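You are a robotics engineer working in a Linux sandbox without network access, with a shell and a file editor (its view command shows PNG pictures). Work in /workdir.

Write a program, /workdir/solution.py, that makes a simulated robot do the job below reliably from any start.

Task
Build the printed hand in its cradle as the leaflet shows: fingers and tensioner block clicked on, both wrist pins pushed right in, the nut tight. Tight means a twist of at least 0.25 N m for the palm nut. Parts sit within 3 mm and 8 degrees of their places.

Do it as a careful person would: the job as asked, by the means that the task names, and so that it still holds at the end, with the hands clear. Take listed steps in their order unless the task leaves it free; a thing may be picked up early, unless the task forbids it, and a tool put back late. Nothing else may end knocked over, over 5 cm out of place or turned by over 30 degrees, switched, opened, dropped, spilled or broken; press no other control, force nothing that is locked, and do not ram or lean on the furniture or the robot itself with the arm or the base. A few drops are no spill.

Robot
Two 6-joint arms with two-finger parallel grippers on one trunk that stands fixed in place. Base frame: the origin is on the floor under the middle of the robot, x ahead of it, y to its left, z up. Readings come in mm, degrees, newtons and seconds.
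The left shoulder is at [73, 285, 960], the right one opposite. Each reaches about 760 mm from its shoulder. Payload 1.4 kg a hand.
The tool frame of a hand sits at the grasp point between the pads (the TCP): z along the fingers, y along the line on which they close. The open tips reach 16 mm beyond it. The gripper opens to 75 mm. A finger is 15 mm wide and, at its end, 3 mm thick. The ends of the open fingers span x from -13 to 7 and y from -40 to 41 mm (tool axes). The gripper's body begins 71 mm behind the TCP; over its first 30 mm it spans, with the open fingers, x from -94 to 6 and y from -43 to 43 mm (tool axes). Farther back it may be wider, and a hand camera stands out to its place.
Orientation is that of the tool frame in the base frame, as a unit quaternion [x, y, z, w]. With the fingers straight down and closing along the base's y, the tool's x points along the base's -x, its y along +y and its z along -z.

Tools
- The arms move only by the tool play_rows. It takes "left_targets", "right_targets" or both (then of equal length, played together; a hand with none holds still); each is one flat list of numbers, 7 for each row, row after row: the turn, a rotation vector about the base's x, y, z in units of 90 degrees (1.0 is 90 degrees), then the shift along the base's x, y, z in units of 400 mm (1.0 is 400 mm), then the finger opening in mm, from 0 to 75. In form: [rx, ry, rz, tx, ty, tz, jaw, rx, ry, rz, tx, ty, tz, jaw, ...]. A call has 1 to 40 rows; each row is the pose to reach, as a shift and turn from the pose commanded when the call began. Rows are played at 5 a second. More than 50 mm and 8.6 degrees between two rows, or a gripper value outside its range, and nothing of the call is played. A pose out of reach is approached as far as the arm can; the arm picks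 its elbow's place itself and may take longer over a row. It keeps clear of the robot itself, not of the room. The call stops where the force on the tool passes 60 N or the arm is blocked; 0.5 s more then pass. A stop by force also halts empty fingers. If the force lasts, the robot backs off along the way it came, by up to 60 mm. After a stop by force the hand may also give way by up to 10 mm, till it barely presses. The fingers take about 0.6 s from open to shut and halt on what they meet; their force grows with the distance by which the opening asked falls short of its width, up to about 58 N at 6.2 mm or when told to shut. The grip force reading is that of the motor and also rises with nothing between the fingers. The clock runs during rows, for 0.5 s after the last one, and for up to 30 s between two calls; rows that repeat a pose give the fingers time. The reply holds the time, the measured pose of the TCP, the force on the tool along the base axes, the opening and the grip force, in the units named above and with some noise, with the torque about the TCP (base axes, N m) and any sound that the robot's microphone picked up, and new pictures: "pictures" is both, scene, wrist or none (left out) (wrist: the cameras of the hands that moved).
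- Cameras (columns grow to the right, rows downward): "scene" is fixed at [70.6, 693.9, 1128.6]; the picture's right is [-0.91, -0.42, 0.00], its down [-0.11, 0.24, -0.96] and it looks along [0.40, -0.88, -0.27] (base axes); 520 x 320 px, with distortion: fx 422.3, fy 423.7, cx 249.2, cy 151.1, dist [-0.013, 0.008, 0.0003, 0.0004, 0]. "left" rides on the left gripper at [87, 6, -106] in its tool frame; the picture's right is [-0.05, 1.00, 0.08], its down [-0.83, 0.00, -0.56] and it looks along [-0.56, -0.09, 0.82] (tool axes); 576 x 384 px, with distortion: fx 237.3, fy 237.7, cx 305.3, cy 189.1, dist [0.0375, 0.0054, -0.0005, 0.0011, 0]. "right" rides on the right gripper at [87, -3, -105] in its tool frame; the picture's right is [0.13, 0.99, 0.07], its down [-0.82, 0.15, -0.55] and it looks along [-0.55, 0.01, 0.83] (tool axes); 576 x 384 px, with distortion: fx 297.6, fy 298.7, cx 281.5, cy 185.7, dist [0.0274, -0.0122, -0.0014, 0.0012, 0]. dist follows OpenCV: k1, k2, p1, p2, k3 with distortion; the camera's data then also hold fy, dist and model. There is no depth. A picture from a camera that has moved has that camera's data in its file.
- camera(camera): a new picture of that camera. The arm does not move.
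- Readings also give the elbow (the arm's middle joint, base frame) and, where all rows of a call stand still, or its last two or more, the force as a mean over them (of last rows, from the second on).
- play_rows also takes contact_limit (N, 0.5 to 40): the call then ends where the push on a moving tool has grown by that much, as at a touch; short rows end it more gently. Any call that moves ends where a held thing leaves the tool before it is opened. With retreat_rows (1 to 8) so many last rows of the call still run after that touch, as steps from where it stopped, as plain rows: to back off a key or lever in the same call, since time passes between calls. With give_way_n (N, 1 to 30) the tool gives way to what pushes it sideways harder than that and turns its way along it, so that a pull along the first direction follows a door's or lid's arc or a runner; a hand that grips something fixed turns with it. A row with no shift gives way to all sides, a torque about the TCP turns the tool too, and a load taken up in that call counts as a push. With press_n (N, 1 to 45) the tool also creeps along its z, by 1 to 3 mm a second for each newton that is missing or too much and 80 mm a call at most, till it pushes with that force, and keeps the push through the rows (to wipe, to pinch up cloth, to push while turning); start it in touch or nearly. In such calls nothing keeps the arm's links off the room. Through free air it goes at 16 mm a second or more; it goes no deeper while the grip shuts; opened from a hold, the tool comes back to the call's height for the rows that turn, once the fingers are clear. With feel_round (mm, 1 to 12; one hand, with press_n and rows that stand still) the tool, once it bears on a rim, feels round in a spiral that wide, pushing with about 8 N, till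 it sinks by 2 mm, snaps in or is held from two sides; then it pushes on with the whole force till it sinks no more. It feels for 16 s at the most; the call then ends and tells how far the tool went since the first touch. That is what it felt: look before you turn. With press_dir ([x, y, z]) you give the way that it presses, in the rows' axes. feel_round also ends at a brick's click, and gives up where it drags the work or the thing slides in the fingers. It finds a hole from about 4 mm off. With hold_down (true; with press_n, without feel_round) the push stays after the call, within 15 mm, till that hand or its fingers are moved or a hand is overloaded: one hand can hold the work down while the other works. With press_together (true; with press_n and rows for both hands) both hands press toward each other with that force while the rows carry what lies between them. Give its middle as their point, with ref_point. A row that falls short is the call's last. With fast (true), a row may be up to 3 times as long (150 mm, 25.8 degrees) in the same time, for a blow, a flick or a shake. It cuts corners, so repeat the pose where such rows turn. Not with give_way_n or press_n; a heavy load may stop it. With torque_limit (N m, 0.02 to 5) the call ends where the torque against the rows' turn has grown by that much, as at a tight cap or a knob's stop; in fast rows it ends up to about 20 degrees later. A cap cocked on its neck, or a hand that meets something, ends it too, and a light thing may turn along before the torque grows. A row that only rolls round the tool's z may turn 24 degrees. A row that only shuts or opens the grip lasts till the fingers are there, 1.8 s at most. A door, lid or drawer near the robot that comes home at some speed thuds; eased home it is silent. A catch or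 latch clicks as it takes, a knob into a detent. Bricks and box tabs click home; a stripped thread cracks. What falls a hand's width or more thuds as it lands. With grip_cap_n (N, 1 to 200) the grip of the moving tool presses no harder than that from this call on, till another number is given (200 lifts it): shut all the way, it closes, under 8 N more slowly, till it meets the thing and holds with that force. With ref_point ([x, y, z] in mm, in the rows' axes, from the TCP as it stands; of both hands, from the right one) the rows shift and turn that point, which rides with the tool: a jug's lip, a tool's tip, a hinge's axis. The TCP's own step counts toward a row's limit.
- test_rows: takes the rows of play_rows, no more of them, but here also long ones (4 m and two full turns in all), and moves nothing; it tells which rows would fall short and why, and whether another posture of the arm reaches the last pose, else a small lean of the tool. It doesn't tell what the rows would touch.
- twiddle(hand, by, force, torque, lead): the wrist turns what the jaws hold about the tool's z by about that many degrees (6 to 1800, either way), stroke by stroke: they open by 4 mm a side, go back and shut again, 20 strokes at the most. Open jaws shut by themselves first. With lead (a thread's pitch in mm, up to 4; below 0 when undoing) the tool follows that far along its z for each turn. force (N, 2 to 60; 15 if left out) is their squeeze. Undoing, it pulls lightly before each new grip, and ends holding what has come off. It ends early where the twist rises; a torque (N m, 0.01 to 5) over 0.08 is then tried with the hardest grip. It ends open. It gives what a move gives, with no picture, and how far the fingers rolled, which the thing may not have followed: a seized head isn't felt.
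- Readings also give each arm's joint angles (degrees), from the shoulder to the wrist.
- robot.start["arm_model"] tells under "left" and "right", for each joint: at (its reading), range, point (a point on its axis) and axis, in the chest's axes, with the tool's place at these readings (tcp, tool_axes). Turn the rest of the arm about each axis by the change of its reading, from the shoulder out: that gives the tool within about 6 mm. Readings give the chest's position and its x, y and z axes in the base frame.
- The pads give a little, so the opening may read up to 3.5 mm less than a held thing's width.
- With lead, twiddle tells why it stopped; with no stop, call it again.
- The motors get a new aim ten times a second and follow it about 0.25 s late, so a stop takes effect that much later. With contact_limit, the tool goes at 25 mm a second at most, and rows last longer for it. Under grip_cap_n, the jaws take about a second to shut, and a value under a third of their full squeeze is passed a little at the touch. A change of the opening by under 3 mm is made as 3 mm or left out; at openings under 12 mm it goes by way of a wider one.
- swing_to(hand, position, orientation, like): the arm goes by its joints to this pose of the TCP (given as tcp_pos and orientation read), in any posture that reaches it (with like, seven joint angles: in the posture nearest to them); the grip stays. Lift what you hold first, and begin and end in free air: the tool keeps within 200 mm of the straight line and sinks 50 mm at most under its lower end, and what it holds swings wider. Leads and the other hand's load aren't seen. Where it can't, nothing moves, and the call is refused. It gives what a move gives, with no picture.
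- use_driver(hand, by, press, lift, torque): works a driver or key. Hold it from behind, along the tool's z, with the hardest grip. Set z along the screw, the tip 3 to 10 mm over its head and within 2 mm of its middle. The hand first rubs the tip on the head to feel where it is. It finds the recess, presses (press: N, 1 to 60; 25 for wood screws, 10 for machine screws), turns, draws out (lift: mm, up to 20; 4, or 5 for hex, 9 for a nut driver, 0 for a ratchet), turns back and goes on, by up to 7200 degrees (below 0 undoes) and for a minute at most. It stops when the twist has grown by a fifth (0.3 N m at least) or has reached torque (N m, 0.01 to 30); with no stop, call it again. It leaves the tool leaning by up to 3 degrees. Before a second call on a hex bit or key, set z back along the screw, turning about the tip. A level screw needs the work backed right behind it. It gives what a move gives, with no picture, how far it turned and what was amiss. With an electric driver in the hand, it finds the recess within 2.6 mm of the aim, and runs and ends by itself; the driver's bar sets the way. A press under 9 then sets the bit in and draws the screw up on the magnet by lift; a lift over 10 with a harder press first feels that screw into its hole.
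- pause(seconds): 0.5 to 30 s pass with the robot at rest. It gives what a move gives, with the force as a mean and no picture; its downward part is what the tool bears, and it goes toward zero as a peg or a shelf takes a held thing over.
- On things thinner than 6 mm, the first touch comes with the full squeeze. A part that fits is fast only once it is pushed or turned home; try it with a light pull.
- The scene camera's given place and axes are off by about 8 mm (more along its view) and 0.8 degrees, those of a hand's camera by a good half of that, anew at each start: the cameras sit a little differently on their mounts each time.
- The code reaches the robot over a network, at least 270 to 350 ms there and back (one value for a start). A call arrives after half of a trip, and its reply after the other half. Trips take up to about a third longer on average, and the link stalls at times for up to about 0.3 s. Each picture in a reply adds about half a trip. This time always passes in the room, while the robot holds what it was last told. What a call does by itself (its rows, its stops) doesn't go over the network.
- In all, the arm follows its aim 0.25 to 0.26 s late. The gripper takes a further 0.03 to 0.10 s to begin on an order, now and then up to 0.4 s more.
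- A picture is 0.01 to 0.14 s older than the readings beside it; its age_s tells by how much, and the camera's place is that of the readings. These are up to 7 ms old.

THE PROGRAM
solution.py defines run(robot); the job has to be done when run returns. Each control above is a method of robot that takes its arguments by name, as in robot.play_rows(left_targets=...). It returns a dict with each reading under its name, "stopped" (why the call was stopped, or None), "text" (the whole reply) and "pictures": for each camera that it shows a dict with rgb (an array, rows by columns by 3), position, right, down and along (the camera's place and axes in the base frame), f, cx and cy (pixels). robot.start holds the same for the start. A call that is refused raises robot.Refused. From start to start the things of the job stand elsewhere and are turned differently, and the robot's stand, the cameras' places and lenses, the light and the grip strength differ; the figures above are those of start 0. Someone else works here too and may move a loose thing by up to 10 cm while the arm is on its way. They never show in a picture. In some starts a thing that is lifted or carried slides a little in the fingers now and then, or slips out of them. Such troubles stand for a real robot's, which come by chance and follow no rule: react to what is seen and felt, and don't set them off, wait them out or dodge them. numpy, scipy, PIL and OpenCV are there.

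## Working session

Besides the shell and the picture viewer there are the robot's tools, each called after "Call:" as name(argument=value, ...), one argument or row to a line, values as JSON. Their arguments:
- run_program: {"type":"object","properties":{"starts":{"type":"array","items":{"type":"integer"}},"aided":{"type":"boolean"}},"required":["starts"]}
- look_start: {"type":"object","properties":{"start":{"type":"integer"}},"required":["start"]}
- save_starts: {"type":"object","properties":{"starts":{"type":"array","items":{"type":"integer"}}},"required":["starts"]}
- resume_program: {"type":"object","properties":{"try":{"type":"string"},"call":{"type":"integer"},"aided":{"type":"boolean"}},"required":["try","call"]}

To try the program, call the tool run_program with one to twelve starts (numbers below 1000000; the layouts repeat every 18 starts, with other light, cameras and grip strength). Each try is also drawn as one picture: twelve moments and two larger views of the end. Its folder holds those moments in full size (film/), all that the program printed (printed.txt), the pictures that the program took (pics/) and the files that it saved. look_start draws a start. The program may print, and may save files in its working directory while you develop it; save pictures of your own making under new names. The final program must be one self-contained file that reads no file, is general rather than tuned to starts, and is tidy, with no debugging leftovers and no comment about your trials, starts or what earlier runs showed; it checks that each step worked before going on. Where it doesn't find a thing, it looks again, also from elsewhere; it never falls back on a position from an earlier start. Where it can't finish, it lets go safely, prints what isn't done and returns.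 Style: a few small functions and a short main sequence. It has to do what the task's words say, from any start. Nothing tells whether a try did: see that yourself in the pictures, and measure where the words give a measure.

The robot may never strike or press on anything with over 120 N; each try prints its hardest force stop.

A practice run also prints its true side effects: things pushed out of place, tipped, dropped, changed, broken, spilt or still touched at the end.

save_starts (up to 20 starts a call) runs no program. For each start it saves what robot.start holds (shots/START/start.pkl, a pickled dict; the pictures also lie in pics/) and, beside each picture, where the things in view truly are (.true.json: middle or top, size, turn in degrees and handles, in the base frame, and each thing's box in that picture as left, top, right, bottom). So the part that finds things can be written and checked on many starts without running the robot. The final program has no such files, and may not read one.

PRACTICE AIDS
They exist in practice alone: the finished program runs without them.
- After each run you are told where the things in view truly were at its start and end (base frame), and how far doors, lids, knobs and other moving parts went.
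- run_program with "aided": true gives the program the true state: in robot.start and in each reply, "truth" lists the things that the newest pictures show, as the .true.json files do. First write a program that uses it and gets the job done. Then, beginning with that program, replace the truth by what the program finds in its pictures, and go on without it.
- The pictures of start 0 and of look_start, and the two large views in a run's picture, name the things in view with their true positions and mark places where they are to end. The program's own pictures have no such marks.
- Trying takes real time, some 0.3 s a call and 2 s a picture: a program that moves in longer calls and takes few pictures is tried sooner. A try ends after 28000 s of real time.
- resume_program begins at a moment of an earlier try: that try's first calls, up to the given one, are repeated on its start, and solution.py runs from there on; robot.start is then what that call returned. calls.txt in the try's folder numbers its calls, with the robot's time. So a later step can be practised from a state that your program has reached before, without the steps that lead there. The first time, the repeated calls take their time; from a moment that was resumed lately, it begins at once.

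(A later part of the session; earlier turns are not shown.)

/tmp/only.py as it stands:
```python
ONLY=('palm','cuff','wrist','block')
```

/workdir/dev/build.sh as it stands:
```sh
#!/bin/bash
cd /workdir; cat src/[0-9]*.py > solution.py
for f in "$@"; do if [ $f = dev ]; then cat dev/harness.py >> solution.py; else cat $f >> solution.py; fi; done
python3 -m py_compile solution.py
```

```bash
cd /workdir && cat dev/harness.py && cat dev/stock.py && cat dev/t_all.py && cat dev/brief.py
```

```text
# ================= development harness
import pickle, sys, time, traceback, zlib
np.set_printoptions(suppress=True, precision=1, linewidth=200)
_run = run; ONLY = None
def _f(v, p=1): return '[' + ' '.join('%.*f' % (p, x) for x in v) + ']'
class Enough(BaseException): pass
class Logged:
    def __init__(s, robot):
        s.r, s.start, s.Refused, s.n, s.truth = robot, robot.start, robot.Refused, 0, None
        s.f = None if getattr(robot, 'replay', 0) == 1 else open('log.pkl', 'wb'); s.put('start', {}, robot.start)
    def put(s, name, kw, r):
        if s.f: pickle.dump(zlib.compress(pickle.dumps((name, kw, r)), 1), s.f); s.f.flush()
    def __getattr__(s, name):
        def call(**kw):
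            if s.n > (900 if ONLY else 2300) or time.time() - T0 > 5400: raise Enough()
            r = getattr(s.r, name)(**kw); s.n += 1; s.put(name, kw, r); s.last = r
            if r.get('truth') and r.get('pictures'): s.truth = r['truth']
            extra = [l for l in r['text'].split('\n') if not l.startswith(('t:', 'left_', 'right_', 'chest', 'left joints', 'right joints', 'picture', 'truth', 'stops so'))] if name != 'camera' else []
            o = {k: v for k, v in kw.items() if 'targets' not in k and k != 'press_dir'}
            if extra:
                h = kw.get('hand') or ('left' if 'left_targets' in kw else 'right')
                print(f'    #{s.n} {name} F={r.get(h + "_ft_force")} w={r.get(h + "_opening")}', ' | '.join(extra)[:300])
            return r
        return call
def _wrap(owner, name, after):
    f = getattr(owner, name) if owner else globals()[name]
    def g(*a, **k):
        out = f(*a, **k); after(out, *a); return out
    setattr(owner, name, g) if owner else globals().__setitem__(name, g)
def _truth(w, p):
    if not LOG.truth or not p.frame: return ''
    m = w.middle(p); t = min(LOG.truth, key=lambda t: norm(np.array(t['centre']) - m) + 30 * (p.name.split()[-1] not in t['name']))
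    return f"| true {_f(np.array(t['centre']) - m)} {t['yaw']:.0f} {t.get('tilt')}" if p.name.split()[-1] in t['name'] else ''
def _pose(T): return _f(np.r_[T[:3, 3], yaw_of(T), np.degrees(np.arccos(np.clip(T[2, 2], -1, 1)))], 0)
def _plan(out, w, arms, p, c):
    g, relay = out
    print(f'#{LOG.n} t={time.process_time():.0f} PLAN {p.name} at', _pose(p.pose()), *([g.arm.side, 'cost %.0f w %.0f' % (g.cost, g.width), 'lean %.0f' % np.degrees(np.arcsin(-(p.pose() @ g.hold)[2, 0])), g.slack if any(g.slack) else ''] if g else ['NONE']), '' if relay is None else f'relay {_pose(relay)}')
_wrap(None, 'plan', _plan)
_wrap(World, 'find', lambda out, w, t, views, *a: len(views) < 18 and print(f'  #{LOG.n} find {t.name} {len(views)}v {t.score:.2f}', _pose(t.pose()) if out else 'NOT FOUND', _truth(w, t)))
def _track(out, w, v, t, *a):
    t.seen = out
    if out:
        a, b = moved(out.pose, t.shape.middle), moved(w.seen_from(v, t.pose()), t.shape.middle)
        t.news = 'e=%.2f c=%.2f lat %.1f ray %.1f rot %.1f' % (out.edges, out.colours, norm(np.cross(a, unit(b))), norm(a) - norm(b), norm(twist(inv(out.pose) @ w.seen_from(v, t.pose()))[:3]))
    else: t.news = 'unseen'
_wrap(World, 'track', _track)
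_wrap(Builder, 'confirm', lambda out, b, p: print(f'  #{LOG.n} confirm {out} {p.news}', _truth(b.world, p)))
_wrap(Builder, 'inspect_hold', lambda out, b, p, *a: print(f'  #{LOG.n} hold w={b.arm.opening} {p.news}', _f(twist(p.frame.local() @ b.grasp.hold)), _truth(b.world, p)))
def _off(b, p): return _f(twist(inv(b.seat(p)) @ p.pose()))
_wrap(Builder, 'lower', lambda out, b, p, *a: print(f'  #{LOG.n} LOWER {p.name}', _off(b, p), 'base', _off(b, p.base) if p.base is not b.cradle else ''))
_wrap(Builder, 'mount', lambda out, b, p, *a: print(f'  #{LOG.n} RESULT {p.name} {p.news}', _off(b, p), _truth(b.world, p)))
_wrap(Builder, 'fasten', lambda out, b, p: print(f'  #{LOG.n} FAST {p.name} True real={time.time() - T0:.0f}'))
_wrap(None, 'plan_bridge', lambda out, *a: print(f'  #{LOG.n} BRIDGE', out[0].side, '[%.0f]' % out[2], _f(out[0].joints(out[1]), 0)))
_wrap(Builder, 'wind', lambda out, b, c, w: print(f'  #{LOG.n} WIND {out:.2f} z={b.parts[13].places[0][2, 3]:.1f}', *TQ) or TQ.clear()); TQ = []
_wrap(Arm, 'turn', lambda out, arm, poses, *a: TQ.append('%d:%.0f/%.0f' % (len(poses), 100 * arm.torque[2], norm((arm.tool() - poses[-1])[:3, 3]))))
def _press(out, arm, T, force=0, *a):
    if force > 4.5: print(f'      #{LOG.n} press {force:.0f}', _f(arm.force, 0), _f(arm.torque, 2), _f(twist(inv(T) @ arm.tool())), *map(str.upper, arm.sounds))
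_wrap(Arm, 'press', _press)
T0 = time.time()
_add = Builder.add
def _add2(b, p):
    if p.base is not b.cradle and not p.base.mounted or ONLY and not any(word in p.name for word in ONLY): return
    try: return _add(b, p)
    except Trouble: print('NOT DONE', p.name)
    except Exception: traceback.print_exc(file=sys.stdout); raise Enough()
    if b.grasp: b.recover(p)
_dh = Builder.drive_home
Builder.drive_home = lambda b, pins: all(p.mounted for p in pins) and _dh(b, pins)
_wrap(Builder, 'gauge', lambda out, b, v, p: print(f'  #{LOG.n} GAUGE {p.name} {out:.1f} e={p.score:.2f}', 'cuff', _off(b, p.base), _truth(b.world, p)))
_wrap(Builder, 'tap', lambda out, b, p, *a: print(f'  #{LOG.n} TAP {p.name}'))
_wrap(Builder, 'level', lambda out, b, p: print(f'  #{LOG.n} LEVEL {p.name}'))
_wrap(Builder, 'tug', lambda out, b, p: print(f'  #{LOG.n} TUG {p.name} {out}'))
Builder.add = _add2
_wrap(Builder, 'take_stock', lambda out, b: print('STOCK scale %.3f level %.1f' % (b.world.scale, b.world.level), _pose(b.cradle.pose()), _pose(b.world.things[-1].pose()), ' '.join('%.2f' % p.score if p.frame else 'NO:' + p.name for p in b.parts)))
_wrap(Builder, '__init__', lambda out, b, *a: globals().__setitem__('B', b))
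def run(robot):
    global LOG
    LOG = Logged(robot); out = sys.stdout
    if LOG.f: sys.stdout = open('log.txt', 'w', buffering=1)
    try: _run(LOG)
    except Enough: print('ENOUGH Error')
    except Exception: traceback.print_exc(file=sys.stdout)
    finally: sys.stdout = out
# offline: rebuild a Builder from data/stock{S}.p (no pictures)
import sys,pickle,json
exec(compile(open('solution.py').read(),'solution.py','exec'))
def load(s):
    global LOG
    L=pickle.load(open(f'runs/007_start{s}/log.pkl','rb'))
    class LOG: start=L[0]; n=0; truth=None
    b=Builder(LOG); w=b.world; D=pickle.load(open(f'data/stock{s}.p','rb'))
    w.estimate.x[:]=D['x'][:len(w.estimate.x)]
    w.things.append(Thing('leaflet','white',[(prism([(0,0),(155,277),(155,0)],-218,218,1)/w.scale,'own')],6))
    for t,T in zip(w.things,D['poses']):
        if T is not None: w.put(t,T,w.table,ON_TABLE)
    return b,w
def why(b,p,only=True):
  w=b.world
  for T in (b.cradle.pose()@w.rescaled(p.places[0]),p.pose()):
    for g in grasps(w,b.arms,p,T):
      if g.mounts or not only:
        P=tool_pose(g,T)
        if g.arm.strain(P)<1e9: print(g.arm.side,round(g.cost,1),g.arm.joints(P).round(),g.arm.strain(P).round(1),round(clearance(w,g.arm,P,g.width+4,p,T),1),round(clearance(w,g.arm,P,g.width+12,p,T),1),twist(g.hold)[3:],g.hold[:3,0].round(2))
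    print()
def built(b,n):
    w=b.world
    for p in b.parts[:n]: w.put(p,b.cradle.pose()@w.rescaled(p.places[0]),b.cradle.frame,IN_PLACE)
def blockers(b,p,n=6,gap=8,slacks=None):
    w=b.world; T=p.pose(); out=[]
    slacks=slacks or [(r,0,y) for r in (-24,-12,0,12,24) for y in (-20,0,20)]
    for g in grasps(w,b.arms,p,T,slacks):
        P=tool_pose(g,T); st=g.arm.strain(P)
        if st<1e9: out.append((clearance(w,g.arm,P,g.width+gap,p,T),st,g,P))
    out.sort(key=lambda o:-o[0]); things=w.things
    for c,st,g,P in out[:n]:
        w.things=[]; who=[('table/trunk',round(clearance(w,g.arm,P,g.width+gap,p,T),1))]
        for t in things:
            w.things=[t]; r=clearance(w,g.arm,P,g.width+gap,p,T)
            if r<min(1,who[0][1]-.06): who.append((t.name,round(r,1)))
        w.things=things
        print('  ',g.arm.side,'w%.0f'%g.width,g.slack,'z',P[:3,2].round(2),'x',P[:3,0].round(2),'st %.0f'%st,g.arm.joints(P).round(),[(a,float(x)) for a,x in who])
exec(open('dev/stock.py').read())
import io; OUT=sys.stdout; sys.stdout=io.StringIO()
for s in map(int,sys.argv[1:]):
    b,w=load(s); out=[]
    for p in b.parts:
        seq=''
        try:
            for k in range(4):
                if not p.frame: seq='?'; g=mountings(w,b.arms,p)[0]; break
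                g,relay=plan(w,b.arms,p,b.cradle); seq+='%s%.0f'%(g.arm.side[0],g.cost)
                if relay is None: break
                w.put(p,relay,w.table,ON_TABLE)
        except Trouble as t: seq+='FAIL'
        w.put(p,p.base.pose()@w.rescaled(p.places[0]),p.base,IN_PLACE)
        if p.clicks:
            arm,T,o,a=plan_bridge(w,b.arms,p,p.pose(),b.parts[0])
            seq+='/%s%.0f,%.0f'%(arm.side[0].upper(),arm.strain(T),np.degrees(np.arccos(-T[2,2])))
        if p.name=='cuff':
            arm,T=plan_overview(b.arms,b.parts[0]); seq+='/O%s%.0f,%.0f,%.0f'%(arm.side[0].upper(),arm.strain(T),np.degrees(np.arccos(-T[2,2])),T[0,0])
        if p.name=='nut': seq+='/%d'%(7*len(plan_stroke(g.arm,p.pose()@at(z=7))))
        out.append(seq)
    print(s,*out,flush=True,file=OUT)
# one line per start: per part: relays, troubles, result
import sys,re,glob
for f in sorted(glob.glob(f'/workdir/runs/{sys.argv[1]}*/log.txt')):
    out=[];cur=None
    for l in open(f):
        if l.startswith('STOCK'): out.append(' '.join(re.findall(r'NO:[a-z ]+',l)))
        elif m:=re.match(r'#(\d+) t=\d+ PLAN (.*?) at',l):
            n=''.join(w[0] for w in m[2].split()) if ' ' in m[2] else m[2]
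            out.append('+' if n==cur else f' | {m[1]} {n}'); cur=n
        elif m:=re.match(r'([a-z ]+): (.*)',l): out.append(f' <{m[2][-14:]}>')
        elif 'LOWER' in l: out.append('L')
        elif 'BRIDGE' in l: out.append('B')
        elif 'WIND' in l: out.append('w')
        elif 'TAP' in l: out.append('t')
        elif 'TUG' in l: out.append('U' + l.split()[-1][0])
        elif m:=re.search(r'GAUGE (\w).* pin (\S+)',l): out.append(f' {m[1]}{m[2]}')
        elif 'NOT DONE' in l: out.append(' FAIL')
        elif 'confirm False' in l: out.append('?')
        elif 'FAST' in l: out.append('.' if 'True' in l else ' FAIL')
        elif 'Error' in l: out.append(' '+l.strip()[:60])
        elif 'left the tool' in l: out.append('D')
        elif 'blocked' in l: out.append('b')
        if m:=re.search(r'heard: (\w+)',l): out.append('s' if m[1]=='snap' else f'({m[1]})')
    print(f.split('/')[-2][9:]+':',''.join(out))
```

```bash
cd /workdir && dev/build.sh dev /tmp/only.py && rm -rf /tmp/src_027 && cp -r src /tmp/src_027 && cat dev/pinlog.py
```

```text
# python3 dev/pinlog.py PREFIX : compact story of cuff/pins/block per start
import sys,re,os
for d in sorted(os.listdir('/workdir/runs')):
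    if not d.startswith(sys.argv[1]): continue
    t=open(f'/workdir/runs/{d}/log.txt').read(); t=t[max(t.find('FAST cuff'),0):]; row=[]
    for l in t.split('\n'):
        n=re.search(r'#(\d+)',l); n=n.group(1) if n else ''
        if m:=re.search(r'GAUGE (f|s)\w+ wrist pin (\S+)',l):
            row.append(m.group(2)) if m.group(1)=='f' else row.__setitem__(-1,row[-1]+'/'+m.group(2))
        elif m:=re.search(r'(TAP|LEVEL|NUDGE) (\w)',l): row.append(m.group(1)[0]+m.group(2))
        elif m:=re.search(r'LOWER (\w)',l): row.append('v'+m.group(1))
        elif m:=re.search(r'FAST (\w)',l): row.append('OK'+m.group(1)+'#'+n)
        elif 'BRIDGE' in l: row.append('BR')
        elif 'TUG' in l: row.append('TUG'+l.split()[-1][0])
        elif m:=re.search(r'F=\[\S+, \S+, (\S+)\].*heard: (\w+)',l): row.append(m.group(2)+'@'+m.group(1).split('.')[0])
        elif m:=re.match(r'(\w)[\w ]+: (.*)',l): row.append('!'+m.group(1)+':'+m.group(2)[:22].replace(' ','_'))
        elif 'ENOUGH' in l or 'built' in l: row.append(l.split()[-1])
    print(d[9:],' '.join(row))
```

Call:
run_program(
  starts=[58,61,64,66,67,69,55,71],
  aided=true,
)

```text
start 58: the program ran to its end; ended at 577 s after 354 calls; force stops 0; side effects: none; picture: runs/027_start58/film.png
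truly, at the start (base frame, mm): printed palm middle [333.0, -132.0, 751.0], turned -114.0 degrees; tendon bar middle [477.0, -723.0, 740.0], turned 11.0 degrees; palm cover middle [441.0, -150.0, 738.0], turned -167.0 degrees; forearm cuff middle [503.0, 75.0, 758.0], turned -28.0 degrees; wrist pin middle [249.0, -320.0, 741.0], turned -95.0 degrees; wrist pin middle [480.0, -540.0, 741.0], turned -86.0 degrees; thumb link middle [347.0, -649.0, 742.0], turned 29.0 degrees; thumb tip middle [396.0, -587.0, 742.0], turned -146.0 degrees; finger link middle [237.0, -588.0, 742.0], turned 119.0 degrees; finger tip middle [543.0, -458.0, 742.0], turned -100.0 degrees; finger link middle [486.0, -25.0, 742.0], turned 104.0 degrees; finger tip middle [262.0, -414.0, 742.0], turned -25.0 degrees; finger link middle [446.0, -539.0, 742.0], turned 170.0 degrees; finger tip middle [574.0, -234.0, 742.0], turned 152.0 degrees; finger link middle [542.0, -109.0, 742.0], turned -150.0 degrees; finger tip middle [464.0, -483.0, 742.0], turned -63.0 degrees
truly, at the end (base frame, mm): printed palm middle [444.0, -339.0, 771.0], turned -91.0 degrees; tendon bar middle [477.0, -723.0, 740.0], turned 11.0 degrees; palm cover middle [441.0, -150.0, 738.0], turned -167.0 degrees; forearm cuff middle [356.0, -347.0, 778.0], turned -91.0 degrees; wrist pin middle [398.0, -384.0, 765.0], turned 158.0 degrees; thumb link middle [347.0, -649.0, 742.0], turned 29.0 degrees; thumb tip middle [396.0, -587.0, 742.0], turned -146.0 degrees; finger link middle [237.0, -588.0, 742.0], turned 119.0 degrees; finger tip middle [543.0, -458.0, 742.0], turned -100.0 degrees; finger link middle [486.0, -25.0, 742.0], turned 104.0 degrees; finger tip middle [262.0, -414.0, 742.0], turned -25.0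 degrees; finger link middle [446.0, -539.0, 742.0], turned 170.0 degrees; finger tip middle [574.0, -234.0, 742.0], turned 152.0 degrees; finger link middle [542.0, -109.0, 742.0], turned -150.0 degrees; finger tip middle [464.0, -483.0, 742.0], turned -63.0 degrees; palm nut middle [270.0, 47.0, 739.0], turned 163.0 degrees

start 61: the program ran to its end; ended at 594 s after 375 calls; force stops 0; side effects: none; picture: runs/027_start61/film.png
truly, at the start (base frame, mm): printed palm middle [414.0, 459.0, 764.0], turned 179.0 degrees; tendon bar middle [352.0, 36.0, 752.0], turned 95.0 degrees; palm cover middle [496.0, 575.0, 750.0], turned -6.0 degrees; forearm cuff middle [567.0, 650.0, 772.0], turned 78.0 degrees; wrist pin middle [443.0, 107.0, 753.0], turned 125.0 degrees; wrist pin middle [270.0, -13.0, 753.0], turned -49.0 degrees; thumb link middle [596.0, 154.0, 754.0], turned -89.0 degrees; thumb tip middle [391.0, 548.0, 754.0], turned 59.0 degrees; finger link middle [311.0, 553.0, 754.0], turned -124.0 degrees; finger tip middle [580.0, 84.0, 754.0], turned 154.0 degrees; finger link middle [289.0, -132.0, 754.0], turned -167.0 degrees; finger tip middle [294.0, 84.0, 754.0], turned 28.0 degrees; finger link middle [626.0, 247.0, 754.0], turned 33.0 degrees; finger tip middle [615.0, -30.0, 754.0], turned 42.0 degrees; finger link middle [270.0, 354.0, 754.0], turned 12.0 degrees; finger tip middle [636.0, 367.0, 754.0], turned -144.0 degrees
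truly, at the end (base frame, mm): printed palm middle [462.0, 246.0, 785.0], turned -94.0 degrees; tendon bar middle [352.0, 36.0, 752.0], turned 95.0 degrees; palm cover middle [496.0, 575.0, 750.0], turned -6.0 degrees; forearm cuff middle [366.0, 242.0, 793.0], turned -94.0 degrees; wrist pin middle [414.0, 277.0, 779.0], turned 157.0 degrees; wrist pin middle [409.0, 199.0, 779.0], turned 151.0 degrees; thumb link middle [596.0, 154.0, 754.0], turned -89.0 degrees; thumb tip middle [391.0, 548.0, 754.0], turned 59.0 degrees; finger link middle [311.0, 553.0, 754.0], turned -124.0 degrees; finger tip middle [580.0, 84.0, 754.0], turned 154.0 degrees; finger link middle [289.0, -132.0, 754.0], turned -167.0 degrees; finger tip middle [294.0, 84.0, 754.0], turned 28.0 degrees; finger link middle [626.0, 247.0, 754.0], turned 33.0 degrees; finger tip middle [615.0, -30.0, 754.0], turned 42.0 degrees; finger link middle [270.0, 354.0, 754.0], turned 12.0 degrees; finger tip middle [636.0, 367.0, 754.0], turned -144.0 degrees

start 64: the program ran to its end; ended at 493 s after 296 calls; force stops 0; side effects: none; picture: runs/027_start64/film.png
truly, at the start (base frame, mm): printed palm middle [605.0, -47.0, 762.0], turned -68.0 degrees; tendon bar middle [449.0, -140.0, 750.0], turned 168.0 degrees; palm cover middle [477.0, -20.0, 748.0], turned -9.0 degrees; forearm cuff middle [294.0, -138.0, 770.0], turned -167.0 degrees; wrist pin middle [500.0, 141.0, 751.0], turned -151.0 degrees; wrist pin middle [499.0, -465.0, 751.0], turned -78.0 degrees; thumb link middle [604.0, -208.0, 752.0], turned -29.0 degrees; thumb tip middle [370.0, -629.0, 752.0], turned -7.0 degrees; finger link middle [491.0, -591.0, 752.0], turned 25.0 degrees; finger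 tip middle [381.0, -460.0, 752.0], turned 132.0 degrees; finger link middle [328.0, -531.0, 752.0], turned -73.0 degrees; finger tip middle [433.0, -693.0, 752.0], turned 72.0 degrees; finger link middle [305.0, -673.0, 752.0], turned 62.0 degrees; finger tip middle [336.0, -23.0, 752.0], turned 113.0 degrees; finger link middle [256.0, -367.0, 752.0], turned -160.0 degrees; finger tip middle [266.0, 20.0, 752.0], turned -61.0 degrees
truly, at the end (base frame, mm): printed palm middle [465.0, -298.0, 784.0], turned -84.0 degrees; palm cover middle [477.0, -20.0, 748.0], turned -9.0 degrees; forearm cuff middle [370.0, -321.0, 792.0], turned -84.0 degrees; wrist pin middle [420.0, -355.0, 778.0], turned -17.0 degrees; thumb link middle [604.0, -208.0, 752.0], turned -29.0 degrees; thumb tip middle [370.0, -629.0, 752.0], turned -7.0 degrees; finger link middle [491.0, -591.0, 752.0], turned 25.0 degrees; finger tip middle [381.0, -460.0, 752.0], turned 132.0 degrees; finger link middle [328.0, -531.0, 752.0], turned -73.0 degrees; finger tip middle [433.0, -693.0, 752.0], turned 72.0 degrees; finger link middle [305.0, -673.0, 752.0], turned 62.0 degrees; finger tip middle [336.0, -23.0, 752.0], turned 113.0 degrees; finger link middle [256.0, -367.0, 752.0], turned -160.0 degrees; finger tip middle [266.0, 20.0, 752.0], turned -61.0 degrees; palm nut middle [342.0, -437.0, 749.0], turned -33.0 degrees; tensioner block middle [362.0, -321.0, 817.0], turned -84.0 degrees

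start 66: the program ran to its end; ended at 1454 s after 901 calls; force stops 0; side effects: the hand isn't clear of hand pin; picture: runs/027_start66/film.png
truly, at the start (base frame, mm): printed palm middle [617.0, 276.0, 762.0], turned 114.0 degrees; tendon bar middle [269.0, 106.0, 750.0], turned -91.0 degrees; palm cover middle [659.0, 153.0, 748.0], turned 32.0 degrees; forearm cuff middle [473.0, 92.0, 769.0], turned 77.0 degrees; wrist pin middle [338.0, 149.0, 751.0], turned 139.0 degrees; thumb link middle [337.0, -489.0, 752.0], turned 167.0 degrees; thumb tip middle [453.0, -242.0, 752.0], turned 168.0 degrees; finger link middle [428.0, -439.0, 752.0], turned 111.0 degrees; finger tip middle [279.0, -208.0, 752.0], turned -170.0 degrees; finger link middle [285.0, -7.0, 752.0], turned -5.0 degrees; finger tip middle [298.0, -285.0, 752.0], turned 139.0 degrees; finger link middle [535.0, -326.0, 752.0], turned 146.0 degrees; finger tip middle [404.0, -504.0, 752.0], turned 14.0 degrees; finger link middle [395.0, -406.0, 752.0], turned -64.0 degrees; finger tip middle [478.0, -413.0, 752.0], turned -143.0 degrees; palm nut middle [595.0, 123.0, 749.0], turned 69.0 degrees
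truly, at the end (base frame, mm): printed palm middle [486.0, -101.0, 782.0], turned -85.0 degrees; tendon bar middle [269.0, 106.0, 750.0], turned -91.0 degrees; palm cover middle [659.0, 153.0, 748.0], turned 32.0 degrees; forearm cuff middle [396.0, -120.0, 789.0], turned -84.0 degrees; wrist pin middle [436.0, -74.0, 775.0], turned -173.0 degrees; wrist pin middle [443.0, -153.0, 776.0], turned 11.0 degrees; thumb link middle [337.0, -489.0, 752.0], turned 167.0 degrees; thumb tip middle [453.0, -242.0, 752.0], turned 168.0 degrees; finger link middle [428.0, -439.0, 752.0], turned 111.0 degrees; finger tip middle [279.0, -208.0, 752.0], turned -170.0 degrees; finger link middle [285.0, -7.0, 752.0], turned -5.0 degrees; finger tip middle [298.0, -285.0, 752.0], turned 139.0 degrees; finger link middle [535.0, -326.0, 752.0], turned 146.0 degrees; finger tip middle [404.0, -504.0, 752.0], turned 14.0 degrees; finger link middle [395.0, -406.0, 752.0], turned -64.0 degrees; finger tip middle [478.0, -413.0, 752.0], turned -143.0 degrees

start 67: the program ran to its end; ended at 656 s after 409 calls; force stops 0; side effects: none; picture: runs/027_start67/film.png
truly, at the start (base frame, mm): printed palm middle [351.0, -94.0, 760.0], turned -90.0 degrees; tendon bar middle [355.0, -458.0, 749.0], turned -38.0 degrees; palm cover middle [548.0, -84.0, 747.0], turned 4.0 degrees; forearm cuff middle [532.0, 47.0, 768.0], turned -88.0 degrees; wrist pin middle [243.0, -324.0, 750.0], turned -164.0 degrees; wrist pin middle [245.0, -251.0, 750.0], turned 129.0 degrees; thumb link middle [516.0, -695.0, 751.0], turned 87.0 degrees; thumb tip middle [482.0, -123.0, 751.0], turned -75.0 degrees; finger link middle [394.0, -653.0, 751.0], turned 128.0 degrees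; finger tip middle [306.0, 124.0, 751.0], turned -153.0 degrees; finger link middle [504.0, -596.0, 751.0], turned -89.0 degrees; finger tip middle [414.0, 15.0, 751.0], turned 52.0 degrees; finger link middle [251.0, -4.0, 751.0], turned -31.0 degrees; finger tip middle [474.0, -476.0, 751.0], turned 149.0 degrees; finger link middle [312.0, -504.0, 751.0], turned -96.0 degrees; finger tip middle [574.0, -188.0, 751.0], turned 0.0 degrees
truly, at the end (base frame, mm): printed palm middle [444.0, -320.0, 780.0], turned -89.0 degrees; tendon bar middle [355.0, -458.0, 749.0], turned -38.0 degrees; forearm cuff middle [354.0, -332.0, 788.0], turned -89.0 degrees; wrist pin middle [398.0, -369.0, 775.0], turned -22.0 degrees; thumb link middle [516.0, -695.0, 751.0], turned 87.0 degrees; finger link middle [394.0, -653.0, 751.0], turned 128.0 degrees; finger tip middle [306.0, 124.0, 751.0], turned -153.0 degrees; finger link middle [504.0, -596.0, 751.0], turned -89.0 degrees; finger link middle [251.0, -4.0, 751.0], turned -31.0 degrees; finger tip middle [474.0, -476.0, 751.0], turned 149.0 degrees; finger link middle [312.0, -504.0, 751.0], turned -96.0 degrees; finger tip middle [574.0, -188.0, 751.0], turned 0.0 degrees; palm nut middle [566.0, -605.0, 748.0], turned 56.0 degrees; tensioner block middle [346.0, -332.0, 811.0], turned 91.0 degrees; switch board middle [482.0, 725.0, 751.0], turned -93.0 degrees

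start 69: the program ran to its end; ended at 556 s after 319 calls; force stops 0; side effects: none; picture: runs/027_start69/film.png
truly, at the start (base frame, mm): printed palm middle [298.0, -15.0, 754.0], turned -97.0 degrees; tendon bar middle [178.0, -252.0, 742.0], turned -121.0 degrees; palm cover middle [434.0, -4.0, 740.0], turned -112.0 degrees; forearm cuff middle [649.0, -1.0, 762.0], turned -116.0 degrees; wrist pin middle [311.0, 106.0, 743.0], turned -163.0 degrees; wrist pin middle [366.0, -520.0, 743.0], turned 146.0 degrees; thumb link middle [411.0, -544.0, 744.0], turned 82.0 degrees; thumb tip middle [345.0, -412.0, 744.0], turned -3.0 degrees; finger link middle [277.0, -518.0, 744.0], turned 46.0 degrees; finger tip middle [440.0, -461.0, 744.0], turned -38.0 degrees; finger link middle [346.0, -605.0, 744.0], turned 38.0 degrees; finger tip middle [251.0, -570.0, 744.0], turned -110.0 degrees; finger link middle [361.0, 176.0, 744.0], turned 123.0 degrees; finger tip middle [183.0, -187.0, 744.0], turned -128.0 degrees; finger link middle [201.0, -482.0, 744.0], turned 80.0 degrees; finger tip middle [530.0, -236.0, 744.0], turned -14.0 degrees
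truly, at the end (base frame, mm): printed palm middle [385.0, -283.0, 775.0], turned -91.0 degrees; tendon bar middle [178.0, -252.0, 742.0], turned -121.0 degrees; palm cover middle [434.0, -4.0, 740.0], turned -112.0 degrees; forearm cuff middle [289.0, -293.0, 783.0], turned -91.0 degrees; wrist pin middle [334.0, -333.0, 769.0], turned -24.0 degrees; thumb link middle [411.0, -544.0, 744.0], turned 82.0 degrees; thumb tip middle [345.0, -412.0, 744.0], turned -3.0 degrees; finger link middle [277.0, -518.0, 744.0], turned 46.0 degrees; finger tip middle [440.0, -461.0, 744.0], turned -38.0 degrees; finger link middle [346.0, -605.0, 744.0], turned 38.0 degrees; finger tip middle [251.0, -570.0, 744.0], turned -110.0 degrees; finger link middle [361.0, 176.0, 744.0], turned 123.0 degrees; finger tip middle [183.0, -187.0, 744.0], turned -128.0 degrees; finger link middle [201.0, -482.0, 744.0], turned 80.0 degrees; finger tip middle [530.0, -236.0, 744.0], turned -14.0 degrees; palm nut middle [183.0, -613.0, 741.0], turned -28.0 degrees

start 55: the program ran to its end; ended at 705 s after 396 calls; force stops 0; side effects: none; picture: runs/027_start55/film.png
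truly, at the start (base frame, mm): printed palm middle [526.0, 55.0, 759.0], turned 24.0 degrees; tendon bar middle [325.0, -771.0, 749.0], turned -58.0 degrees; palm cover middle [404.0, -52.0, 746.0], turned 110.0 degrees; forearm cuff middle [261.0, -108.0, 766.0], turned -160.0 degrees; wrist pin middle [498.0, -200.0, 750.0], turned -92.0 degrees; wrist pin middle [574.0, -555.0, 750.0], turned -153.0 degrees; thumb link middle [294.0, -557.0, 750.0], turned 59.0 degrees; thumb tip middle [419.0, -398.0, 750.0], turned -61.0 degrees; finger link middle [490.0, -539.0, 750.0], turned -102.0 degrees; finger tip middle [334.0, -511.0, 750.0], turned 101.0 degrees; finger link middle [531.0, -105.0, 750.0], turned 21.0 degrees; finger tip middle [271.0, 54.0, 750.0], turned 104.0 degrees; finger link middle [571.0, -446.0, 750.0], turned 23.0 degrees; finger tip middle [223.0, -268.0, 750.0], turned 76.0 degrees; finger link middle [238.0, -629.0, 750.0], turned -89.0 degrees; finger tip middle [309.0, 128.0, 750.0], turned 14.0 degrees
truly, at the end (base frame, mm): printed palm middle [399.0, -275.0, 778.0], turned -83.0 degrees; tendon bar middle [325.0, -771.0, 749.0], turned -58.0 degrees; palm cover middle [404.0, -52.0, 746.0], turned 110.0 degrees; forearm cuff middle [317.0, -294.0, 785.0], turned -83.0 degrees; wrist pin middle [361.0, -323.0, 773.0], turned -152.0 degrees; thumb link middle [294.0, -557.0, 750.0], turned 59.0 degrees; thumb tip middle [419.0, -398.0, 750.0], turned -61.0 degrees; finger link middle [490.0, -539.0, 750.0], turned -102.0 degrees; finger tip middle [334.0, -511.0, 750.0], turned 101.0 degrees; finger link middle [531.0, -105.0, 750.0], turned 21.0 degrees; finger tip middle [271.0, 54.0, 750.0], turned 104.0 degrees; finger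 link middle [571.0, -446.0, 750.0], turned 23.0 degrees; finger tip middle [223.0, -268.0, 750.0], turned 76.0 degrees; finger link middle [238.0, -629.0, 750.0], turned -89.0 degrees; finger tip middle [309.0, 128.0, 750.0], turned 14.0 degrees; palm nut middle [301.0, -618.0, 748.0], turned -65.0 degrees

start 71: the program ran to its end; ended at 207 s after 101 calls; force stops 0; side effects: hand palm is still touched; picture: runs/027_start71/film.png
truly, at the start (base frame, mm): printed palm middle [586.0, 65.0, 755.0], turned 40.0 degrees; tendon bar middle [246.0, -390.0, 743.0], turned 97.0 degrees; palm cover middle [421.0, -118.0, 740.0], turned 127.0 degrees; forearm cuff middle [280.0, -106.0, 763.0], turned -105.0 degrees; wrist pin middle [239.0, -265.0, 744.0], turned 77.0 degrees; wrist pin middle [483.0, -686.0, 744.0], turned -93.0 degrees; thumb link middle [373.0, -13.0, 745.0], turned 165.0 degrees; thumb tip middle [453.0, -497.0, 745.0], turned -82.0 degrees; finger link middle [634.0, -504.0, 745.0], turned -123.0 degrees; finger tip middle [599.0, -441.0, 745.0], turned -160.0 degrees; finger link middle [444.0, -23.0, 745.0], turned -86.0 degrees; finger tip middle [480.0, 58.0, 745.0], turned 57.0 degrees; finger link middle [390.0, -557.0, 745.0], turned 103.0 degrees; finger tip middle [403.0, -620.0, 745.0], turned -177.0 degrees; finger link middle [576.0, -656.0, 745.0], turned -10.0 degrees; finger tip middle [474.0, -581.0, 745.0], turned 58.0 degrees
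truly, at the end (base frame, mm): printed palm middle [174.0, -605.0, 907.0], turned -152.0 degrees; tendon bar middle [246.0, -390.0, 743.0], turned 97.0 degrees; palm cover middle [421.0, -118.0, 740.0], turned 127.0 degrees; forearm cuff middle [280.0, -106.0, 763.0], turned -105.0 degrees; wrist pin middle [483.0, -686.0, 744.0], turned -93.0 degrees; thumb link middle [372.0, -14.0, 745.0], turned 169.0 degrees; thumb tip middle [453.0, -497.0, 745.0], turned -82.0 degrees; finger link middle [634.0, -504.0, 745.0], turned -123.0 degrees; finger tip middle [599.0, -441.0, 745.0], turned -160.0 degrees; finger link middle [444.0, -23.0, 745.0], turned -86.0 degrees; finger tip middle [480.0, 58.0, 745.0], turned 57.0 degrees; finger link middle [390.0, -557.0, 745.0], turned 103.0 degrees; finger tip middle [403.0, -620.0, 745.0], turned -177.0 degrees; finger link middle [576.0, -656.0, 745.0], turned -10.0 degrees; finger tip middle [474.0, -581.0, 745.0], turned 58.0 degrees; palm nut middle [560.0, -543.0, 742.0], turned 14.0 degrees
```

```bash
cd /workdir; python3 dev/pinlog.py 027; tail -25 runs/027_start71/log.txt | cut -c1-260
```

```text
55 OKc# vf OKf#199 vs OKs#258 3.8/1.2 Lf 3.8/2.8 Ts 4.8/0.0 Lf 1.2/1.5 vt BR snap@30 OKt#368 1.2/1.8 Ts 1.8/-0.5 Tf -0.2/0.0 !N:green_link,_yellow_lin
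58 OKc# vf OKf#183 vs OKs#218 5.0/1.8 Ts 5.2/-0.2 Lf 5.0/2.0 Ts 4.8/0.2 Lf 3.0/1.5 Tf -0.5/2.0 Ts -0.8/0.0 snap@7 vt OKt#351 -0.5/1.2 !N:green_link,_yellow_lin
61 OKc# vf OKf#180 vs OKs#243 3.2/2.0 Tf 0.0/2.5 Ts 0.2/-0.2 vt BR snap@22 OKt#323 1.5/1.2 Tt 4.5/2.5 Ts 4.5/-0.5 Lf 1.5/-0.2 !N:green_link,_yellow_lin
64 OKc# vf OKf#174 vs OKs#240 0.5/2.2 Ts 0.8/-0.2 snap@7 vt OKt#293 1.5/0.5 !N:green_link,_yellow_lin
66 OKc# vf OKf#275 vs OKs#349 3.5/0.0 Lf 0.8/3.5 Ls 6.2/3.5 Lf 1.5/4.5 Ls 6.0/inf Lf 5.2/inf Lf 3.8/inf Lf 2.5/inf Tf 0.2/inf vs vs OKs#597 inf/0.5 vf OKf#657 0.8/2.2 Ts 0.2/0.0 vt vt vt vt vt vt !t:it_did_not_go_in vt BR snap@13 OKt#869 4.0/3.5 Lf 0.8/4.8 Error
67 OKc# vf OKf#165 vs vs vs vs vs OKs#286 5.5/-1.0 Lf 2.0/0.5 Tf 0.2/0.5 snap@7 vt OKt#360 2.5/4.8 Tf -0.5/5.0 Ls 1.2/2.5 Ts 1.5/0.0 !N:green_link,_yellow_lin
69 OKc# vf vf OKf#200 vs OKs#255 1.8/1.2 Tf 0.0/1.5 snap@8 vt OKt#301 1.2/2.5 Ts 1.2/0.2 !N:green_link,_yellow_lin
71 !p:it_is_not_in_the_hand !p:it_is_not_in_the_hand !p:it_is_not_in_the_hand !p:it_is_not_in_the_hand !p:it_is_not_in_the_hand !S:it_is_not_in_the_hand. !N:palm,_green_link,_yell
STOCK scale 1.001 level 736.4 [425 -376 756 6 0] [672 -368 736 5 0] 0.49 0.39 0.39 0.46 0.39 0.40 0.35 0.36 0.49 0.38 0.37 0.52 0.66 0.47 0.68 0.49 0.32 0.39
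#41 t=54 PLAN palm at [611 52 736 130 0] left cost 7 w 15 lean 36  relay [374 32 736 75 0]
  #46 confirm True e=0.71 c=0.93 lat 0.5 ray -1.4 rot 0.2 | true [0.1 1.1 0.3] 40 0
  #49 confirm True e=0.65 c=0.93 lat 0.5 ray -1.2 rot 0.1 | true [0.5 1.1 0.2] 40 0
  #56 hold w=14.0 e=0.61 c=0.89 lat 0.4 ray -0.5 rot 0.9 [0.6 0.0 0.6 -0.0 0.2 -0.3] | true [1.1 -0.6 -1.8] 39 1
  #58 hold w=14.0 e=0.57 c=0.90 lat 0.1 ray -0.3 rot 0.1 [0.6 -0.0 0.7 0.1 0.3 -0.4] | true [0.4 -0.0 0.0] -15 1
#65 t=55 PLAN palm at [374 32 736 75 0] right cost 2 w 15 lean 12  
  #71 confirm True e=0.63 c=0.90 lat 2.5 ray -1.2 rot 0.7 | true [-0.6 0.3 0.5] -15 0
  #74 confirm True e=0.61 c=0.88 lat 0.1 ray 0.0 rot 0.4 | true [-0.4 0.5 0.8] -15 0
palm: it is not in the hand
palm: it is not in the hand
palm: it is not in the hand
palm: it is not in the hand
palm: it is not in the hand
NOT DONE palm
Stopped: it is not in the hand.
Not done: palm, green link, yellow link, orange link, red link, purple link, green tip, yellow tip, orange tip, red tip, purple tip, tendon bar, cover, nut, cuff, first wrist pin, second wrist pin, tensioner block
```

```bash
cd /workdir && cat dev/calls.py | head -20; cat dev/pics.py | head -30; python3 dev/calls.py 027_start71 74 101 | cut -c1-200
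```

```text
# python3 dev/calls.py RUN first last [words]: z/force per move, truth of things whose name has one of the words per picture
import pickle,zlib,sys,numpy as np
name,a,b=sys.argv[1],int(sys.argv[2]),int(sys.argv[3]); words=sys.argv[4:]
f=open(f'/workdir/runs/{name}/log.pkl','rb'); n=0; tcp=np.zeros(3)
while n<=b:
    try: z=pickle.load(f)
    except EOFError: break
    if n>=a:
        nm,kw,r=pickle.loads(zlib.decompress(z))
        if nm=='camera': print(f'\n{n} PIC',r.get('heard',''),[(t['name'][:9],*map(int,t['centre']),int(t['yaw']),t.get('tilt')) for t in r.get('truth',[]) if any(w in t['name'] for w in words) and np.linalg.norm(t['centre']-tcp)<110])
        else:
            h=kw.get('hand') or ('left' if 'left_targets' in kw else 'right'); tcp=np.array(r[h+'_tcp_pos'])
            print(f"{n}:z{tcp[2]:.1f} F{r[h+'_ft_force'][2]:.0f} w{r[h+'_opening']:.0f}{r.get('heard','')}",end=' ')
    n+=1
# python3 dev/pics.py 008_start19 43 65 [-c cols] [-s scale] [--crop l t r b] : pictures of those calls (or the last picture before) -> v/a.png
import sys,pickle,zlib,argparse,cv2,numpy as np
a=argparse.ArgumentParser(); a.add_argument('items',nargs='+'); a.add_argument('-c',type=int,default=3); a.add_argument('-s',type=float,default=1); a.add_argument('--crop',type=int,nargs=4); a.add_argument('-o',default='v/a.png'); a=a.parse_args()
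ims=[]; P={}
for it in a.items:
    if '_' in it:
        P={}; f=open(f'/workdir/runs/{it}/log.pkl','rb'); n=0
        while True:
            try: z=pickle.load(f)
            except EOFError: break
            if len(z)>20000: P[n]=z
            n+=1
        continue
    lo,_,hi=it.partition('-')
    for n in ([k for k in P if int(lo)<=k<=int(hi)] if hi else [max(k for k in P if k<=int(lo))]):
        for cam,d in pickle.loads(zlib.decompress(P[n]))[2]['pictures'].items():
            im=np.array(d['rgb'],np.uint8)
            if a.crop: im=im[a.crop[1]:a.crop[3],a.crop[0]:a.crop[2]]
            im=cv2.resize(im,None,fx=a.s,fy=a.s,interpolation=cv2.INTER_CUBIC if a.s>1 else cv2.INTER_AREA)
            cv2.putText(im,f'{n}{cam[0]}',(2,12),0,.45,(255,0,0),1); ims.append(im)
h=max(i.shape[0] for i in ims); w=max(i.shape[1] for i in ims); c=min(a.c,len(ims))
S=np.zeros((h*((len(ims)+c-1)//c),w*c,3),np.uint8)
for i,im in enumerate(ims): S[i//c*h:i//c*h+im.shape[0],i%c*w:i%c*w+im.shape[1]]=im
cv2.imwrite(a.o,S[...,::-1]); print(len(ims),S.shape)

74 PIC  []
75:z772.7 F1 w26 76:z776.1 F-1 w26 77:z763.9 F2 w26 78:z759.4 F1 w26 79:z759.4 F2 w14 80:z806.3 F-4 w5 
81 PIC  []
82:z846.3 F-2 w5 83:z809.2 F-0 w5 
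84 PIC  []
85:z843.0 F-2 w5 86:z809.9 F1 w5 
87 PIC  []
88:z846.9 F-2 w5 89:z804.1 F-2 w5 
90 PIC  []
91:z846.4 F-3 w5 92:z808.4 F0 w5 
93 PIC  []
94:z844.3 F-2 w5 95:z811.8 F1 w5 
96 PIC  []
97:z841.5 F-3 w5 98:z807.4 F-0 w5 
99 PIC  []
100:z922.5 F-2 w5 101:z946.0 F-1 w5 
```

```bash
cd /workdir && python3 dev/pics.py 027_start71 74 81 -c 2; grep -n "def palm_solids" -A14 src/20_shapes.py
```

```text
2 (384, 1152, 3)
61:def palm_solids():
62-    solids = [(prism(mirrored([(-12.7, 32.3), (-8.3, 33.54)], 1), 0, 20.7), 'own'),
63-              (box(41.4, 54.1, -47.6, 47.6, 0, 20.7), 'own'),
64-              (prism(mirrored([(-8.3, 28), (41.4, 41.8)], 1), 0, 4.1), 'own'),
65-              (prism(circle(2.2, 0, 7.4), 4.1, 20.7), 'own'),
66-              (prism(circle(2.2, 0, 3), 20.7, 37.3), 'steel'), (prism(circle(27.7, 0, 3.1), 4.1, 27), 'steel')]
67-    for side in (1, -1):
68-        solids += [(prism(np.array([(-8.3, 28), (-8.3, 33.54), (41.4, 47.6), (41.4, 41.8)]) * (1, side), 0, 20.7), 'own'),
69-                   (prism(lobe(-16.8, -32.6, 23.7, 4.1) + [(-12.7, 0), (-12.7, 20.7)], 26.3 * side, 32.3 * side, 1), 'own'),
70-                   dot(0, 22.2 * side, 4.6, 4.1)]
71-    for colour, (knuckle, *_) in FINGERS.items():
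72-        stub = fork(0) + finger_body(-30 if colour == 'purple' else -24, -8.8) + [dot(-12.3, 0, 3.8, 18.1)]
73-        solids += [(moved(knuckle, corners), paint) for corners, paint in stub]
74-    return solids
75-
```

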